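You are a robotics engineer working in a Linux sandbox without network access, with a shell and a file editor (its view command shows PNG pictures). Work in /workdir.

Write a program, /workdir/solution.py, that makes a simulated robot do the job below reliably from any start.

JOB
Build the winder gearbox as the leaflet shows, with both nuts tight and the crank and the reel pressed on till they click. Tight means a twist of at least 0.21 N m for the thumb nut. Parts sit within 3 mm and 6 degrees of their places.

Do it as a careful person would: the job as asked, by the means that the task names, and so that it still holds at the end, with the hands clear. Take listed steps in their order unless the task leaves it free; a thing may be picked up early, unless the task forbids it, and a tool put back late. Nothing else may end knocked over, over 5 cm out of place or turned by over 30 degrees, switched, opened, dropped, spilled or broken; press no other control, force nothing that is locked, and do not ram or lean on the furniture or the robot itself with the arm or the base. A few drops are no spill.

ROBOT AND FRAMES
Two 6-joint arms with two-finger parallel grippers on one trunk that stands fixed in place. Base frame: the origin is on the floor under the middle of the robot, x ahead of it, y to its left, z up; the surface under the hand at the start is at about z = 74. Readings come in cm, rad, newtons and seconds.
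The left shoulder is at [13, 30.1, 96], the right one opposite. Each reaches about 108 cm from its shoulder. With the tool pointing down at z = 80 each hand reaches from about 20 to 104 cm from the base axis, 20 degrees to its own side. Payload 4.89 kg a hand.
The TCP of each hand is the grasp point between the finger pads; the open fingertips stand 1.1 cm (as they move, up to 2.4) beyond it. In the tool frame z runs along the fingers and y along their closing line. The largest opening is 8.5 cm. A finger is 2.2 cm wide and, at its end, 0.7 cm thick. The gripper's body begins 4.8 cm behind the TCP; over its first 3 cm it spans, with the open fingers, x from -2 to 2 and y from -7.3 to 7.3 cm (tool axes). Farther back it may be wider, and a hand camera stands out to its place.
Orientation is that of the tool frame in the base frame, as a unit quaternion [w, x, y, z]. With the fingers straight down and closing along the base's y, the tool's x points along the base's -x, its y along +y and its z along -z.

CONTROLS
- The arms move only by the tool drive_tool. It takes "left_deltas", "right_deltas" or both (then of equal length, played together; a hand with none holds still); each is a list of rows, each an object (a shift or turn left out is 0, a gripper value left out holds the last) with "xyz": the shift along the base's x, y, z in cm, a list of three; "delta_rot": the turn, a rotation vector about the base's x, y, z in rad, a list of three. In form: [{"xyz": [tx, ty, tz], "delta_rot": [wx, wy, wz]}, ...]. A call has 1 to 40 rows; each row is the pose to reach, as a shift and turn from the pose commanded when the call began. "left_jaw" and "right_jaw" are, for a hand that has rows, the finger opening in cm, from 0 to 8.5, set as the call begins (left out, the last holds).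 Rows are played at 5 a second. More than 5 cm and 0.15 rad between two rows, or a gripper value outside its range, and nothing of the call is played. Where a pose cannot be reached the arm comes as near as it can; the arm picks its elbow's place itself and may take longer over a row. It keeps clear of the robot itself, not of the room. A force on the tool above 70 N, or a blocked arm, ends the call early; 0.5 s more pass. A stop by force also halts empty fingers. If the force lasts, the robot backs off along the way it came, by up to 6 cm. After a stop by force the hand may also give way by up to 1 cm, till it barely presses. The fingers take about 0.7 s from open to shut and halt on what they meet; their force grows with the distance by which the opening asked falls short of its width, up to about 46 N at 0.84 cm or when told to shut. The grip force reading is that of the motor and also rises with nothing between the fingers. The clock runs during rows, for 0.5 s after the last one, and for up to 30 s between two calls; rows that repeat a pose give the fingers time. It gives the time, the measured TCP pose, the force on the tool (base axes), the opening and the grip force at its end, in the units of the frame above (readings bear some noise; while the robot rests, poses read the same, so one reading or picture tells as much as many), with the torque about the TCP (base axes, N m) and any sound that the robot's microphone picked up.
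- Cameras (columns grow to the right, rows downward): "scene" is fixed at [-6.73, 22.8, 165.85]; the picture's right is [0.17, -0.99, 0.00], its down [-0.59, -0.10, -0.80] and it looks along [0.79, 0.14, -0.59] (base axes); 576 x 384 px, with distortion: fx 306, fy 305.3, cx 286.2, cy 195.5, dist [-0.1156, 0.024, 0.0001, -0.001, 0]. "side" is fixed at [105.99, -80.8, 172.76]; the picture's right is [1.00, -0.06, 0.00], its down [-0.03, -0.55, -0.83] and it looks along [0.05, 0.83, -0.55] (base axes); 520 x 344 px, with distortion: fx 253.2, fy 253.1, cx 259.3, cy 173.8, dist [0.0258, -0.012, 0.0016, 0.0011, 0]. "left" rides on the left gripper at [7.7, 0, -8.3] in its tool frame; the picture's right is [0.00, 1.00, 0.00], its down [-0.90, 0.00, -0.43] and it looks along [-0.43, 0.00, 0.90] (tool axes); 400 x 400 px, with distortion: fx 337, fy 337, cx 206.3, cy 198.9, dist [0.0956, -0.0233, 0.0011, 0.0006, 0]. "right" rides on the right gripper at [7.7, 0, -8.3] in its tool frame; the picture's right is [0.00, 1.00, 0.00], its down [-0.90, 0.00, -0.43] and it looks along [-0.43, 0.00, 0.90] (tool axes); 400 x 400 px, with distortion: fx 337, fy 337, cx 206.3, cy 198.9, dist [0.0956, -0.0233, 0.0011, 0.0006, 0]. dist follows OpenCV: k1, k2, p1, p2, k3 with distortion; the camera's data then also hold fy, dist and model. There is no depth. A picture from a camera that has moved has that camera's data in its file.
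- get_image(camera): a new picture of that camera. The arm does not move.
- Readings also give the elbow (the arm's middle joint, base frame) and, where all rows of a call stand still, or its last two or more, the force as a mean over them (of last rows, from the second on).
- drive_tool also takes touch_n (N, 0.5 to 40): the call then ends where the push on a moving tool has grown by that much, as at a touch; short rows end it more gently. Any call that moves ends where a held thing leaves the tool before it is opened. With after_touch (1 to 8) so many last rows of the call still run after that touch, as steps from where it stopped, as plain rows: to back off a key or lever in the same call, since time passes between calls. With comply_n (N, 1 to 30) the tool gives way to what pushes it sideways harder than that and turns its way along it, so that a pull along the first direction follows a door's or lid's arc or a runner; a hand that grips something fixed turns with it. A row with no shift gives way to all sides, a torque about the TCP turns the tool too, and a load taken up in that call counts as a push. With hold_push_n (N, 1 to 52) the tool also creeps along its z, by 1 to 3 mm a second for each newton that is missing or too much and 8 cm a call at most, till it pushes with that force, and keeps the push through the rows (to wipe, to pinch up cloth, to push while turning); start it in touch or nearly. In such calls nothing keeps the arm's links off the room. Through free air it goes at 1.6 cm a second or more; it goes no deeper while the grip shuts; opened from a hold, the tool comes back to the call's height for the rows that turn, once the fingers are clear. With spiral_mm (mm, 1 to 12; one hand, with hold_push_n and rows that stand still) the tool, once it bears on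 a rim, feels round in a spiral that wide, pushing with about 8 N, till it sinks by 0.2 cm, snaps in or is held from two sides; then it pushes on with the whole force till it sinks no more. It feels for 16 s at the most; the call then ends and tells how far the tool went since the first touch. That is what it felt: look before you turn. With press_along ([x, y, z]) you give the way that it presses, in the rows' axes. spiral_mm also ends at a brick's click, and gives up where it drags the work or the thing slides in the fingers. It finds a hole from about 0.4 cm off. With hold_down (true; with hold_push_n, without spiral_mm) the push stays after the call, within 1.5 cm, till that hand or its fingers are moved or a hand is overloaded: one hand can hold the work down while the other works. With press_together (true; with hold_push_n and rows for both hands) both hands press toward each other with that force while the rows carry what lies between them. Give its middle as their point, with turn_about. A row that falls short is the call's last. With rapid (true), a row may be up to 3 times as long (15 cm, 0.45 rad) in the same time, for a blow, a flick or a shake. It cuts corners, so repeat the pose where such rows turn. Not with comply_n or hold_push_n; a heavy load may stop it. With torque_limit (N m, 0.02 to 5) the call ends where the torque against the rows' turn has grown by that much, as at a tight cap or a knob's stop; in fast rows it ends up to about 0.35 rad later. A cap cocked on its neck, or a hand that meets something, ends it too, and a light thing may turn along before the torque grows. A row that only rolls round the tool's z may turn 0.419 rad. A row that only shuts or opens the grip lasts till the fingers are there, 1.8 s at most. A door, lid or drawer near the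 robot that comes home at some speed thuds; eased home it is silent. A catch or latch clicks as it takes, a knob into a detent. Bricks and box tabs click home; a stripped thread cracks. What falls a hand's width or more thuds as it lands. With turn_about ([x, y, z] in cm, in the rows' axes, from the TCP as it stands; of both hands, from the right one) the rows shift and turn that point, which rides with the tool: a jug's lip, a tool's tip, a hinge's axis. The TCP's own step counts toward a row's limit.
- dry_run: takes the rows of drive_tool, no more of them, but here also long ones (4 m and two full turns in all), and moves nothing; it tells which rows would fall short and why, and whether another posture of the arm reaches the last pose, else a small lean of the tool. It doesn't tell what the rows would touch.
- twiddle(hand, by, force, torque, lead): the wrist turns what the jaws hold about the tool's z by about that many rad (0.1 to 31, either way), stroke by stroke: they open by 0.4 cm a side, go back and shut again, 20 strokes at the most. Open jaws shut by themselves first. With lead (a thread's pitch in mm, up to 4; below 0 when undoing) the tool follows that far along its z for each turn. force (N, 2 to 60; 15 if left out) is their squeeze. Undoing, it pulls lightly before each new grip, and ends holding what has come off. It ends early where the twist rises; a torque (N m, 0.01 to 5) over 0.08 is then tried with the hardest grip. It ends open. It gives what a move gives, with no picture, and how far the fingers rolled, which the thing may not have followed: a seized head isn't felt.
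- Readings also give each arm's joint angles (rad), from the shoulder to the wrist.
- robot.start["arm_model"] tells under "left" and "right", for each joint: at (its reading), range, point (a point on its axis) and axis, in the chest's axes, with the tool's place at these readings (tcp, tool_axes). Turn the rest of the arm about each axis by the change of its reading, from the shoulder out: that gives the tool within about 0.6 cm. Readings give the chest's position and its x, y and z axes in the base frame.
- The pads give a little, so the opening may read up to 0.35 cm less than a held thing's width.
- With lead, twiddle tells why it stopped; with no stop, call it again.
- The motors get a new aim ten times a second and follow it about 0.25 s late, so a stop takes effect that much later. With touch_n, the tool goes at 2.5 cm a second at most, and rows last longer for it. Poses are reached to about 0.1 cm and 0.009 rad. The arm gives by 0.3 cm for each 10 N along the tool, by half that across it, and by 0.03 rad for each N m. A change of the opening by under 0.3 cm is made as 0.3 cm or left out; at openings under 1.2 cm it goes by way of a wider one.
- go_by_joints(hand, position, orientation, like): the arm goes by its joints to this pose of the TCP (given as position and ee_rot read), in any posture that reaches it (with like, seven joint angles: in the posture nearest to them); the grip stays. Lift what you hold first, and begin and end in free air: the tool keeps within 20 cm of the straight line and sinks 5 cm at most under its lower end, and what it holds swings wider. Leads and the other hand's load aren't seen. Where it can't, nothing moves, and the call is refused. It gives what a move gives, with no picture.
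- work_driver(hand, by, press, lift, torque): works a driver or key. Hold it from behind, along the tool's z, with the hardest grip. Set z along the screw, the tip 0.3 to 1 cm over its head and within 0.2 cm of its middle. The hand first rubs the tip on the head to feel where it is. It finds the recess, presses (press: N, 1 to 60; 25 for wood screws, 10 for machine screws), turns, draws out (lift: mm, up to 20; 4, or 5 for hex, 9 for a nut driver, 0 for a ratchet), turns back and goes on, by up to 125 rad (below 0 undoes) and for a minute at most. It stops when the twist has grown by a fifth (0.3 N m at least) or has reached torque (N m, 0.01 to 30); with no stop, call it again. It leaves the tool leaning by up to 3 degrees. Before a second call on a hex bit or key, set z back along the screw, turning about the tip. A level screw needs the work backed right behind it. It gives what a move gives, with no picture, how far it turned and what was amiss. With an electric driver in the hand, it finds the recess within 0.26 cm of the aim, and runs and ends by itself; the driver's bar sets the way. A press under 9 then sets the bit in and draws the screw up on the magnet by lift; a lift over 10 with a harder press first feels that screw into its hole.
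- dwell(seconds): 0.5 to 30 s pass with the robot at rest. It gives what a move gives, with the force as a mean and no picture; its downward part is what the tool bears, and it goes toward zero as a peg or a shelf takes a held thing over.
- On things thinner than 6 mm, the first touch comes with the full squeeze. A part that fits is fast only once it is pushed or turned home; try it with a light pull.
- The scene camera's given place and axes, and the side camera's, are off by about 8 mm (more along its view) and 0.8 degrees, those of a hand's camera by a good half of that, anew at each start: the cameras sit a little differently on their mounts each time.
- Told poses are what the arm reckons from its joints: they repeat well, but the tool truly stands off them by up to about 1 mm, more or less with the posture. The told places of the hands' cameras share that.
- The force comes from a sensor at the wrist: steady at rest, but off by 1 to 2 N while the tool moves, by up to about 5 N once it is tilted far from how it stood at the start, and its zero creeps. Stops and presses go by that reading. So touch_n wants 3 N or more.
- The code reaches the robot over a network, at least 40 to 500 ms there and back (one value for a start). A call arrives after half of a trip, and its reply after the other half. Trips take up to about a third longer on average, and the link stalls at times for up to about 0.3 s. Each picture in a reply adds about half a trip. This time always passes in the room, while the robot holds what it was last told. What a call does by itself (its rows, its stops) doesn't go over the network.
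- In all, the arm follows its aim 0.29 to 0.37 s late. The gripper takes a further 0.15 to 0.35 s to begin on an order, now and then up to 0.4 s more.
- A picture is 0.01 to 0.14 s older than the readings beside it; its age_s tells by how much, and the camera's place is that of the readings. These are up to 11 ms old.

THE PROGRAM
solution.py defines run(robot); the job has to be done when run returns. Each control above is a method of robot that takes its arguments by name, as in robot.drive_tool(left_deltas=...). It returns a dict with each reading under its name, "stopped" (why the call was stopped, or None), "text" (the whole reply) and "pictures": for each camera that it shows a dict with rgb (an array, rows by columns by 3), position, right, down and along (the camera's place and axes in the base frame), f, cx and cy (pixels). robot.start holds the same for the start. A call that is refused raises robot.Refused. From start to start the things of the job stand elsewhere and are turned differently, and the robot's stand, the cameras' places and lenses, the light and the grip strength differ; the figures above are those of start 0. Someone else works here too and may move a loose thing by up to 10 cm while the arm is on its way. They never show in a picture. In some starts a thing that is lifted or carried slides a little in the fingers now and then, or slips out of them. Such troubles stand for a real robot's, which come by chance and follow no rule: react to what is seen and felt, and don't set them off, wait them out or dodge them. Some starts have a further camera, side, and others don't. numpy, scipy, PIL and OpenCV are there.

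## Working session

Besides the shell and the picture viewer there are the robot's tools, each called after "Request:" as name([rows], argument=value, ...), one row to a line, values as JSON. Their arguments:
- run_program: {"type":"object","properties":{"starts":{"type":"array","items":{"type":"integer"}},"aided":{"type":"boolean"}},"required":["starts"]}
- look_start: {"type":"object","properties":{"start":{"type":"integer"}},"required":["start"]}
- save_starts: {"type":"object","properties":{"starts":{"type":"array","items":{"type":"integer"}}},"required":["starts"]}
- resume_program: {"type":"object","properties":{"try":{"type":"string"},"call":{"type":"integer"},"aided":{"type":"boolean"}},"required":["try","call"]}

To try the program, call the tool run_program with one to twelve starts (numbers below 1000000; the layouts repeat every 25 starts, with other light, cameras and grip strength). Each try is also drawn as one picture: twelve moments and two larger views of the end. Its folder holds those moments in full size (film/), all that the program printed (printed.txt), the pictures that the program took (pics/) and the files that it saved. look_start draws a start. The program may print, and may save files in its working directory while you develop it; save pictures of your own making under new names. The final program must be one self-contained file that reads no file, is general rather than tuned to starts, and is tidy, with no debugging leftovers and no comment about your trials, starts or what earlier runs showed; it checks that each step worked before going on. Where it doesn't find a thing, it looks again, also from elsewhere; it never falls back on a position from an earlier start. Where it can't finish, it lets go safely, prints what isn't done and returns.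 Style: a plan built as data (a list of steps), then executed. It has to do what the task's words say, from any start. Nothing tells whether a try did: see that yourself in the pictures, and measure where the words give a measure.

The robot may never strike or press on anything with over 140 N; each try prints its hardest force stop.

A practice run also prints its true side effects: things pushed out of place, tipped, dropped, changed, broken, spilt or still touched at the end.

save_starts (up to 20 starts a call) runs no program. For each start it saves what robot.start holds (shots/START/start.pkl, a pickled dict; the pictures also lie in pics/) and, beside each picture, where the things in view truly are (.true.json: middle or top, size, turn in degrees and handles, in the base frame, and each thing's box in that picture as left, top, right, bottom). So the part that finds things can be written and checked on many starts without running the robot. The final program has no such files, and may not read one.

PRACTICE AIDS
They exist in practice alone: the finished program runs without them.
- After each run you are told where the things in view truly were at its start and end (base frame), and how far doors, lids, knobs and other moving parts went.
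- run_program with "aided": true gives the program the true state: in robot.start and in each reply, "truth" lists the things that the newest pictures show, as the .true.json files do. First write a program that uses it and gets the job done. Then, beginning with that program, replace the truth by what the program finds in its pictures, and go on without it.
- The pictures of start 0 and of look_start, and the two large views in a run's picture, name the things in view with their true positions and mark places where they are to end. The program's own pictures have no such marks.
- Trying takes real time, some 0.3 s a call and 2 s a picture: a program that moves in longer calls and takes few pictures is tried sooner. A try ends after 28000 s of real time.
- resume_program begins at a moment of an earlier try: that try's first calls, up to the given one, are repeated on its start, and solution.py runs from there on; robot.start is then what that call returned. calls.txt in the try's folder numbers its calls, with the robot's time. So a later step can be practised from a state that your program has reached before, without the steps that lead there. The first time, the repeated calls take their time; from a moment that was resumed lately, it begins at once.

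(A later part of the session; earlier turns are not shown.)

View /workdir/dev/a.png

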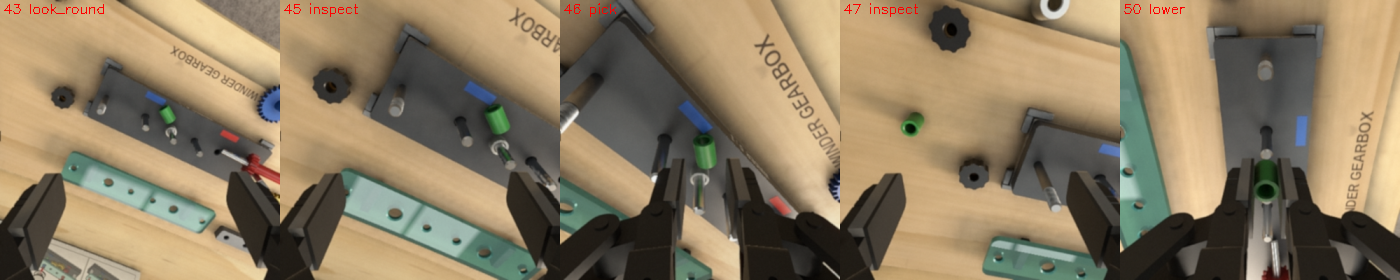

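```bash
cd /workdir; wc -l src/*.py; ls; ls dev
```

```text
   98 src/a_core.py
  149 src/b_view.py
  138 src/c_kit.py
  150 src/d_arm.py
  203 src/e_parts.py
  416 src/f_see.py
  200 src/g_grasp.py
   51 src/h_bench.py
  511 src/i_build.py
   17 src/z_run.py
 1933 total
dev
pics
runs
shots
solution.py
src
start0
a.png
b.png
ba.py
bot1.py
bx.sh
c.png
cal.pkl
cl.py
crops.py
ed.py
env.py
ex1.py
ex2.py
ex3.py
fing.py
fing2.py
fit.pkl
kin.py
lg.py
lib0.py
m1.py
m2.py
m3.py
m4.py
m5.py
m6.py
m7.py
m8.py
mont.py
off.py
ov.py
sh.py
src_015
src_018
src_021
src_023
src_028
t1.py
t_a.py
t_ax.py
t_ax2.py
t_ax3.py
t_ax4.py
t_ax5.py
t_b.py
t_c.py
t_cal.py
t_cal2.py
t_cal3.py
t_cal4.py
t_col.py
t_cr.py
t_d.py
t_e.py
t_f.py
t_fp.py
t_g2.py
t_g3.py
t_grasp.py
t_hand.py
t_ins.py
t_left.py
t_low.py
t_moved.py
t_rec.py
t_sl2.py
t_slip.py
t_sur.py
t_sv.py
t_teal.py
t_teal2.py
tl.py
tr.sh
tune.py
xp.py
```

```bash
cd /workdir; cat src/a_core.py src/b_view.py src/c_kit.py src/d_arm.py
```

```text
"""Builds the winder gearbox of the leaflet with one arm and its hand camera.

Lengths are in cm, angles in rad, forces in N.  Once the base plate is found, all work is
done in the kit's frame: origin on the board under the middle of the plate, x toward the
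blue mark, y toward the cover's rest, z up.
"""
import re
from dataclasses import dataclass, replace

import cv2
import numpy as np
from scipy import ndimage
from scipy.optimize import least_squares
from scipy.spatial.transform import Rotation

# ---------------------------------------------------------------- geometry

X, Y, Z = np.eye(3)
DOWN = np.diag([-1.0, 1.0, -1.0])          # the tool's axes with the fingers straight down


class Trouble(Exception):
    """A step did not go as it should; it may be tried again."""


class Failure(Exception):
    """The job cannot be finished."""


def unit(v):
    v = np.asarray(v, float)
    return v / np.maximum(np.linalg.norm(v, axis=-1, keepdims=True), 1e-12)


def turn(rotvec):
    return Rotation.from_rotvec(rotvec).as_matrix()


def rotvec(matrix):
    return Rotation.from_matrix(matrix).as_rotvec()


def wrap(angle):
    return (angle + np.pi) % (2 * np.pi) - np.pi


def heading(v):
    return np.arctan2(v[..., 1], v[..., 0])


def level(angle):
    """The horizontal unit vector(s) with this heading."""
    return np.stack([np.cos(angle), np.sin(angle), np.zeros_like(angle)], -1)


def swing(a, b):
    """The rotation vector of the shortest turn from direction a to direction b."""
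    axis = np.cross(a, b)
    sine = np.linalg.norm(axis)
    if sine < 1e-9:
        return np.zeros(3) if a @ b > 0 else np.pi * unit(np.cross(a, [0.6, 0.8, 0.1]))
    return axis / sine * np.arctan2(sine, a @ b)


class Pose:
    """A place p and axes R (columns); `a @ b` chains poses, `a(points)` maps points."""

    def __init__(self, p=(0, 0, 0), R=np.eye(3)):
        self.p, self.R = np.array(p, float), np.array(R, float)

    def __matmul__(self, other):
        return Pose(self(other.p), self.R @ other.R)

    def __call__(self, points):
        return np.asarray(points, float) @ self.R.T + self.p

    def local(self, points):
        return (np.asarray(points, float) - self.p) @ self.R

    def inverse(self):
        return Pose(-self.p @ self.R, self.R.T)

    def shifted(self, by):
        return Pose(self.p + by, self.R)

    def turned(self, by, about):
        R = turn(by)
        return Pose(about + R @ (self.p - about), R @ self.R)

    @property
    def axis(self):
        return self.R[:, 2]

    @property
    def tilt(self):
        return np.arccos(np.clip(self.R[2, 2], -1, 1))


# ---------------------------------------------------------------- pictures

MOUNT = Pose([7.7, 0.0, -8.3], turn([-0.3488, -0.3488, 1.5424]))   # the camera's usual place on the tool


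def finger_tip(jaw):
    """How far the finger tips stand beyond the TCP at this opening."""
    return np.sqrt(33.05 - (jaw / 2 - 0.55) ** 2) - 3.3


class View:
    """One picture of a hand's camera, with the tool's pose and the opening at that time."""

    def __init__(self, picture, jaw, frame, mount, told_mount):
        self.rgb = np.asarray(picture["rgb"], np.float32)
        self.focal = np.array([picture["f"], picture.get("fy", picture["f"])], float)
        self.centre = np.array([picture["cx"], picture["cy"]], float)
        self.dist = np.array(picture.get("dist", np.zeros(5)), float)
        axes = np.column_stack([picture["right"], picture["down"], picture["along"]])
        self.tool_in_base = Pose(picture["position"], turn(rotvec(axes))) @ told_mount.inverse()
        self.jaw = jaw
        self.size = np.array(self.rgb.shape[1::-1])
        smooth = cv2.GaussianBlur(self.rgb, (0, 0), 0.6)
        red, green, blue = np.moveaxis(smooth, -1, 0)
        self.tones = np.dstack([(red + green + blue) / 3, red - green, (red + green) / 2 - blue])
        self.shades = {}
        self.place(frame, mount)

    def place(self, frame, mount):
        self.tool = frame.inverse() @ self.tool_in_base
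        self.camera = self.tool @ mount

    def project(self, points, camera=None):
        local = (camera or self.camera).local(points)
        xy = local[..., :2] / np.maximum(local[..., 2:], 0.1)
        x, y = np.moveaxis(np.clip(xy, -1.5, 1.5), -1, 0)
        k1, k2, p1, p2, k3 = self.dist
        r2 = x * x + y * y
        gain = 1 + r2 * (k1 + r2 * (k2 + r2 * k3))
        return np.stack([x * gain + 2 * p1 * x * y + p2 * (r2 + 2 * x * x),
                         y * gain + 2 * p2 * x * y + p1 * (r2 + 2 * y * y)], -1) * self.focal + self.centre

    def rays(self, pixels):
        matrix = np.array([[self.focal[0], 0, self.centre[0]], [0, self.focal[1], self.centre[1]], [0, 0, 1]])
        xy = cv2.undistortPoints(np.array(pixels, float).reshape(-1, 1, 2), matrix, self.dist)[:, 0]
        return unit(np.column_stack([xy, np.ones(len(xy))])) @ self.camera.R.T

    def on_plane(self, pixels, z):
        rays = self.rays(pixels)
        return self.camera.p + rays * ((z - self.camera.p[2]) / np.minimum(rays[:, 2:], -1e-3))

    def scale(self, point):
        """Pixels per cm at this point."""
        return self.focal[0] / np.linalg.norm(point - self.camera.p)

    def within(self, pixels, margin=3):
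        return np.all((pixels >= margin) & (pixels <= self.size - 1 - margin), -1)

    def sample(self, image, pixels):
        grid = np.asarray(pixels, np.float32)
        flat = grid.reshape(len(grid), -1, 2)
        values = cv2.remap(image, flat, None, cv2.INTER_LINEAR, borderMode=cv2.BORDER_REPLICATE)
        return values.reshape(grid.shape[:-1] + image.shape[2:])

    def paint(self, clouds, grow=0):
        """The mask of the pixels that the convex hulls of these point clouds cover."""
        mask = np.zeros(self.rgb.shape[:2], np.uint8)
        for cloud in clouds:
            hull = cv2.convexHull(np.int32(self.project(cloud) * 16))
            cv2.fillConvexPoly(mask, hull, 1, shift=4)
        return cv2.dilate(mask, np.ones((2 * grow + 1,) * 2, np.uint8)) > 0


@dataclass
class Edges:
    """Points on a thing's edges, each with the edge's direction and its outward side."""
    points: np.ndarray
    along: np.ndarray
    outward: np.ndarray
    contrast: np.ndarray        # the outward change of tones to look for; all 0 for any change

    @staticmethod
    def line(a, b, outward, count, contrast=(0, 0, 0)):
        rows = (np.tile(np.array(v, float), (count, 1)) for v in (unit(np.subtract(b, a)), outward, contrast))
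        return Edges(np.linspace(a, b, count), *rows)

    @staticmethod
    def circle(centre, radius, angles, contrast=(0, 0, 0)):
        return Edges(centre + radius * level(angles), level(angles + np.pi / 2), level(angles),
                     np.tile(np.array(contrast, float), (len(angles), 1)))

    @staticmethod
    def join(parts):
        return Edges(*(np.concatenate(column) for column in zip(*(vars(e).values() for e in parts))))

    def __getitem__(self, keep):
        return Edges(*(column[keep] for column in vars(self).values()))


BRIGHTER = (1, 0, 0)


class Match:
    """Where a view shows these edges, searched within `reach` pixels across each of them."""
    STEP, FAINT = 0.5, 2.5

    def __init__(self, view, edges, pose, reach, image=None):
        pixels = view.project(pose(edges.points))
        along = view.project(pose(edges.points + 0.02 * edges.along)) - pixels
        outward = view.project(pose(edges.points + 0.02 * edges.outward)) - pixels
        normal = unit(along[:, ::-1] * [1, -1])
        normal[(normal * outward).sum(1) < 0] *= -1
        seen = view.within(pixels, reach + 2)
        edges, pixels, normal = edges[seen], pixels[seen], normal[seen]
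        self.view, self.count = view, len(pixels)
        if not self.count:
            self.points, self.pixels, self.normal, self.weight = np.zeros((0, 3)), pixels, normal, np.zeros(0)
            return
        steps = np.arange(-reach - 1.5, reach + 1.6, self.STEP)
        profile = view.sample(view.tones if image is None else image, pixels[:, None] + steps[:, None] * normal[:, None])
        slope = (profile[:, 3:] + profile[:, 2:-1] - profile[:, 1:-2] - profile[:, :-3]) / (4 * self.STEP)
        steps = (steps[3:] + steps[:-3]) / 2
        signed = (slope * edges.contrast[:, None]).sum(-1)
        strength = np.where(edges.contrast.any(1)[:, None], signed, np.linalg.norm(slope, axis=-1))
        before, here, after = strength[:, :-2], strength[:, 1:-1], strength[:, 2:]
        peaks = np.where((here >= before) & (here > after), np.maximum(here, 0), 0)
        best = np.argmax(peaks * np.exp(-0.8 * (steps[1:-1] / reach) ** 2), 1)
        rows = np.arange(self.count)
        before, here, after = before[rows, best], here[rows, best], after[rows, best]
        offset = steps[best + 1] + self.STEP * (before - after) / (2 * np.minimum(before - 2 * here + after, -1e-6))
        found = peaks[rows, best] > self.FAINT
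        self.points, self.normal = edges.points[found], normal[found]
        self.pixels = (pixels + offset[:, None] * normal)[found]
        self.weight = np.minimum(here[found] / 14, 1)

    def misses(self, pose, camera=None):
        """How far each edge point of the thing at this pose lies from where it was seen."""
        return ((self.view.project(pose(self.points), camera) - self.pixels) * self.normal).sum(1)

    def support(self, pose):
        """How many of the edge points the picture bears out."""
        return float(np.sum(np.sqrt(self.weight) * np.exp(-0.5 * (self.misses(pose) / 0.7) ** 2)))


def soften(misses, scale):
    """Residuals whose squares sum to a Cauchy loss, so that stray edges count little."""
    return np.sign(misses) * scale * np.sqrt(np.log1p((misses / scale) ** 2))


# ---------------------------------------------------------------- the kit and the calibration

PLATE_TOP, PLATE_HALF = 2.0, np.array([12.5, 3.5])
MARK_X, MARK_Y, MARK_Z, MARK_HALF = 5.7, -2.8, 2.03, np.array([1.3, 0.4])
AXLE_X, STUD_X = (-5.7, -1.9, 1.9, 5.7), (-11.2, 11.2)
REDDER, BLUER = np.array([0, 1.0, 0]), np.array([0, 0, -1.0])


def blobs(mask):
    """The connected patches of a mask, each as an array of its pixels."""
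    labels, _ = ndimage.label(mask)
    for number, box in enumerate(ndimage.find_objects(labels), 1):
        rows, columns = np.nonzero(labels[box] == number)
        yield np.column_stack([columns + box[1].start, rows + box[0].start])


def kit_frame(red_mark, blue_mark):
    axes = turn(heading(blue_mark - red_mark) * Z)
    return Pose((red_mark + blue_mark) / 2 - axes @ [0, MARK_Y, MARK_Z], axes)


def spot_marks(view, z):
    """The middles of the plate's red and blue mark, if the view shows them at about height z."""
    red, green, blue = np.moveaxis(cv2.GaussianBlur(view.rgb, (0, 0), 0.7) + 8, -1, 0)

    def marks(mask):
        patches = (view.on_plane(pixels, z) for pixels in blobs(mask) if len(pixels) >= 8)
        return [spots for spots in patches if 1.3 < np.linalg.norm(np.ptp(spots, axis=0)) < 5]

    xs = np.linspace(-9, 9, 13)
    plate = np.array([[x, y, PLATE_TOP] for x in xs for y in (-1.4, 1.4, 2.6)])
    board = np.array([[x, 7.0, 0] for x in xs])
    blue_marks, found = marks((blue > 1.45 * red) & (blue > 1.2 * green)), []
    for a in marks((red > 1.5 * green) & (red > 1.35 * blue) & (green < 1.25 * blue)):
        for b in blue_marks:
            frame = kit_frame(a.mean(0), b.mean(0))
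            on, beside = (view.sample(view.rgb, view.project(frame(p)))[:, 0] for p in (plate, board))
            darkness = np.percentile(on, 80) / (np.percentile(beside, 75) + 1)
            misfit = abs(np.linalg.norm(b.mean(0) - a.mean(0)) - 2 * MARK_X)
            breadth = sum(np.std(mark @ frame.R[:, 1]) for mark in (a, b))
            if misfit < 1.3 and darkness < 0.75 and breadth < 0.95:
                found.append((darkness + breadth + 0.2 * misfit, (a.mean(0), b.mean(0))))
    return min(found, key=lambda row: row[0])[1] if found else None


def mark_edges():
    lines = []
    for x, colour in ((-MARK_X, REDDER), (MARK_X, BLUER)):
        middle = np.array([x, MARK_Y, MARK_Z])
        for side in (-1, 1):
            a, b = middle + side * MARK_HALF[1] * Y, middle + side * MARK_HALF[0] * X
            lines += [Edges.line(a - X, a + X, side * Y, 8, -colour),
                      Edges.line(b - 0.2 * Y, b + 0.2 * Y, side * X, 5, -colour)]
    return Edges.join(lines)


def plate_edges(eye):
    """The plate's outline, where it stands out against the board when seen from eye."""
    lines = []
    for outward, along, half, length in ((X, Y, PLATE_HALF[0], 1.6), (Y, X, PLATE_HALF[1], 9.5)):
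        for side in (-1, 1):
            middle = side * half * outward + PLATE_TOP * Z
            if side * outward @ (eye - middle) < -2:
                lines.append(Edges.line(middle - length * along, middle + length * along,
                                        side * outward, int(4 + 1.5 * length), BRIGHTER))
    return Edges.join(lines + [mark_edges()])


def finger_edges(jaw):
    """The outline of the pads in the tool frame; their rounded tips are seen set back."""
    tip, lines = finger_tip(jaw), []
    for side in (-1, 1):
        y = side * jaw / 2
        lines += [Edges.line([0.88, y + 0.15 * side, tip], [0.88, y + 0.5 * side, tip], Z, 5, BRIGHTER),
                  Edges.line([0.55, y, tip], [-0.55, y, tip], -side * Y, 4, BRIGHTER),
                  Edges.line([-1.1, y, tip - 0.7], [-1.1, y, tip - 2.7], -side * Y, 4, BRIGHTER)]
    return Edges.join(lines)


def finger_clouds(jaw):
    """Point clouds in the tool frame whose hulls hold the fingers as the camera sees them."""
    tip = finger_tip(jaw)
    pieces = ([(1.1, 0, 0.75, 0), (1.1, 0, 0.75, 3.8)],
              [(0.8, 0.5, 1.0, 0.5), (0.8, 0.5, 1.4, 1.2), (0.9, 0.5, 1.6, 3.5)],
              [(1.8, 0.1, 1.5, 3.6), (1.8, 0.1, 3.2, 4.3), (1.8, 0.1, 4.2, 5.6), (1.8, 0.1, 4.5, 7.5)])
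    return [np.array([[sx * x, side * (jaw / 2 + y), tip - back]
                      for x, inner, outer, back in piece for y in (inner, outer) for sx in (-1, 1)])
            for side in (-1, 1) for piece in pieces]


def fingers_in(view, grow=1):
    return view.paint([view.tool(cloud) for cloud in finger_clouds(view.jaw)], grow)


def unhidden(view, edges, pose, mask):
    pixels = np.clip(np.int32(view.project(pose(edges.points)) + 0.5), 0, view.size - 1)
    return edges[~mask[pixels[:, 1], pixels[:, 0]]]


def calibrate(views, frame, mount):
    """Fits the kit's frame and the camera's true mount: to the plate's marks, then its edges, then the fingers too."""
    def unpack(v):
        return Pose(v[:3], turn(v[3] * Z)), Pose(MOUNT.p + v[4:7], MOUNT.R @ turn(v[7:]))

    def residuals(v):
        kit, camera = unpack(v)
        rows = [0.3 * soften(view.project(kit(middles), view.tool_in_base @ camera) - pixels, 6).ravel()
                for view, pixels in sightings]
        rows += [np.sqrt(m.weight) * soften(m.misses(kit, m.view.tool_in_base @ camera), reach / 4) for m in plates]
        rows += [0.5 * np.sqrt(m.weight) * soften(m.misses(Pose(), camera), pad_reach / 6) for m in pads]
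        return np.concatenate(rows + [v[4:7] / 0.7, v[7:] / 0.012])

    def fitted():
        return least_squares(residuals, values, x_scale=np.r_[1, 1, 1, 0.05, 1, 1, 1, 0.05, 0.05, 0.05]).x

    middles, sightings, plates, pads = [[x, MARK_Y, MARK_Z] for x in (-MARK_X, MARK_X)], [], [], []
    for view in views:
        view.place(frame, mount)
        marks = spot_marks(view, PLATE_TOP)
        sightings += [(view, view.project(marks))] if marks else []
    values = np.r_[frame.p, heading(frame.R[:, 0]), mount.p - MOUNT.p, rotvec(MOUNT.R.T @ mount.R)]
    values = fitted()
    for reach, pad_reach in ((9, 0), (5, 0), (3, 0), (2, 0), (2.5, 9), (2.5, 6), (2, 4), (1.5, 2.5), (1.5, 2.5)):
        frame, mount = unpack(values)
        sightings, plates, pads = [], [], []
        for view in views:
            view.place(frame, mount)
            edges = mark_edges() if reach > 4 else plate_edges(view.camera.p)
            plates.append(Match(view, unhidden(view, edges, Pose(), fingers_in(view, 4)), Pose(), reach))
            pads += [Match(view, finger_edges(view.jaw), view.tool, pad_reach)] if pad_reach else []
        values = fitted()
    frame, mount = unpack(values)
    for view in views:
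        view.place(frame, mount)
    quality = sum(m.support(Pose()) for m in plates) / max(sum(m.count for m in plates), 1)
    return frame, mount, quality


# ---------------------------------------------------------------- the arm

FLIP = np.diag([1.0, -1.0, -1.0])          # the tool's axes with the fingers down and the camera toward +x


def tool_axes(spin, lean=(0, 0, 0)):
    """Fingers down with the camera toward heading `spin`, then tipped by the rotation vector `lean`."""
    return turn(lean) @ turn(spin * Z) @ FLIP


def spin_and_lean(R):
    lean = swing(-Z, R[:, 2])
    return heading((turn(-lean) @ R)[:, 0]), lean


class Arm:
    """One arm with its elbow up, steered in `frame`."""
    LINKS, SIDE, WRIST, TOOL = 81.7, 13.4, 10.0, 24.2      # its lengths
    FOLD, ROLL, LOW = 61.0, 2.95, 16.5                     # the limits of its posture

    def __init__(self, robot, hand):
        self.robot, self.hand = robot, hand
        self.hub_in_base = np.add(robot.start["arm_model"][hand]["point"][0], robot.start["chest position"])
        self.sign = -1.0 if hand == "left" else 1.0
        self.frame, self.mount, self.told_mount = Pose(), MOUNT, MOUNT
        self.reply, self.bias, self.sounds = robot.start, np.zeros(3), []
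        self.aim_in_base = self.told

    @property
    def told(self):
        w, x, y, z = self.reply[self.hand + "_ee_rot"]
        return Pose(self.reply[self.hand + "_position"], Rotation.from_quat([x, y, z, w]).as_matrix())

    @property
    def pose(self):
        """Where the tool is, as the last reply tells it."""
        return self.frame.inverse() @ self.told.shifted(self.bias)

    @property
    def aim(self):
        """Where the tool was last sent."""
        return self.frame.inverse() @ self.aim_in_base

    @property
    def hub(self):
        return self.frame.local(self.hub_in_base)

    @property
    def jaw(self):
        return float(self.reply[self.hand + "_gripper_width"])

    @property
    def force(self):
        return np.array(self.reply[self.hand + "_contact_force"]) @ self.frame.R

    @property
    def has_clicked(self):
        return self.sounds[-1:] in (["snap"], ["click"])

    def posture(self, p, R):
        """At these poses: the reach that the arm has to spare, the roll of its last joint and its wrist's height."""
        wrist = p - self.TOOL * R[..., 2] - self.hub
        radius = np.hypot(wrist[..., 0], wrist[..., 1])
        azimuth = heading(wrist) - self.sign * np.arcsin(np.minimum(self.SIDE / radius, 1))
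        fifth = unit(np.cross(R[..., 2], level(azimuth + np.pi / 2)))
        fourth = wrist - self.WRIST * fifth
        spare = self.LINKS - np.hypot((fourth * level(azimuth)).sum(-1), fourth[..., 2])
        roll = np.arctan2((fifth * R[..., 1]).sum(-1), -(fifth * R[..., 0]).sum(-1))
        return spare, roll, fourth[..., 2] + self.hub[2]

    def reaches(self, p, R, margin=0.8):
        spare, roll, height = self.posture(p, R)
        return (spare > margin) & (spare < self.FOLD) & (np.abs(roll) < self.ROLL) & (height > self.LOW)

    def call(self, control, **arguments):
        """Runs a control after which the tool's aim is wherever it has ended."""
        self.reply = getattr(self.robot, control)(**arguments)
        self.aim_in_base = self.told.shifted(self.bias)
        self.listen(self.reply)
        return self.reply

    def listen(self, reply):
        for line in reply["text"].splitlines():
            self.sounds += re.findall(r"snap|click|pop", line.partition("heard:")[2])

    def is_at(self, goal):
        return np.linalg.norm(self.pose.p - goal.p) < 0.5 and np.linalg.norm(rotvec(self.pose.R @ goal.R.T)) < 0.1

    def drive(self, poses, jaw=None, **options):
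        """Plays these poses as rows; tells why the call was stopped, if it was."""
        start, goals = self.aim_in_base, [self.frame @ pose for pose in poses]
        options[self.hand + "_deltas"] = [{"xyz": (goal.p - start.p).tolist(),
                                           "delta_rot": rotvec(goal.R @ start.R.T).tolist()} for goal in goals]
        if jaw is not None:
            options[self.hand + "_jaw"] = float(np.clip(jaw, 0, 8.5))
        stopped = self.call("drive_tool", **options)["stopped"]
        if not stopped and "hold_push_n" not in options and self.is_at(poses[-1]):
            self.aim_in_base = goals[-1]
        return stopped

    def push(self, poses, force, **options):
        """Plays these poses while pushing with this force, and then eases off till the tool barely presses."""
        self.drive(poses, hold_push_n=force, **options)
        for _ in range(6):
            if self.force[2] < 3:
                break
            self.drive([self.aim.shifted(0.04 * self.force[2] * Z)] * 2)
            self.aim_in_base = self.told.shifted(self.bias)

    def path(self, start, goal, step, twist=0.13):
        """Rows from start to goal that roll the tool the way round which its last joint allows."""
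        (spin0, lean0), (spin1, lean1) = spin_and_lean(start.R), spin_and_lean(goal.R)
        roll = self.posture(start.p, start.R)[1] - self.posture(goal.p, goal.R)[1]
        spin = wrap(spin1 - spin0)
        if abs(spin) > 0.3:
            spin = roll + wrap(spin - roll)
        count = np.linalg.norm(goal.p - start.p) / step, (abs(spin) + np.linalg.norm(lean1 - lean0)) / twist
        count = max(1, int(np.ceil(max(count))))
        return [Pose(start.p + t * (goal.p - start.p), tool_axes(spin0 + t * spin, lean0 + t * (lean1 - lean0)))
                for t in np.arange(1, count + 1) / count]

    def go(self, *goals, jaw=None, step=3.5, settle=1, **options):
        """Moves straight from goal to goal; tells why it was stopped, if it was."""
        rows, start = [], self.aim
        for goal in goals:
            rows += self.path(start, goal, step)
            start = goal
        rows += [start] * settle
        while rows:
            turned = np.cumsum([np.linalg.norm(rotvec(b.R @ a.R.T)) for a, b in zip([self.aim] + rows, rows)])
            count = min(40, int(np.sum(turned < 2.8)))
            stopped = self.drive(rows[:count], jaw, **options)
            if stopped:
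                return stopped
            rows = rows[count:]
        return None

    def set_jaw(self, jaw):
        return self.drive([self.aim] * 2, jaw)

    def look(self):
        """A picture from the hand's camera; the tool must rest in free air."""
        reply = self.robot.get_image(camera=self.hand)
        self.listen(reply)
        view = View(reply["pictures"][self.hand], self.jaw, self.frame, self.mount, self.told_mount)
        self.bias = view.tool_in_base.p - self.told.p
        self.aim_in_base = view.tool_in_base
        return view
```

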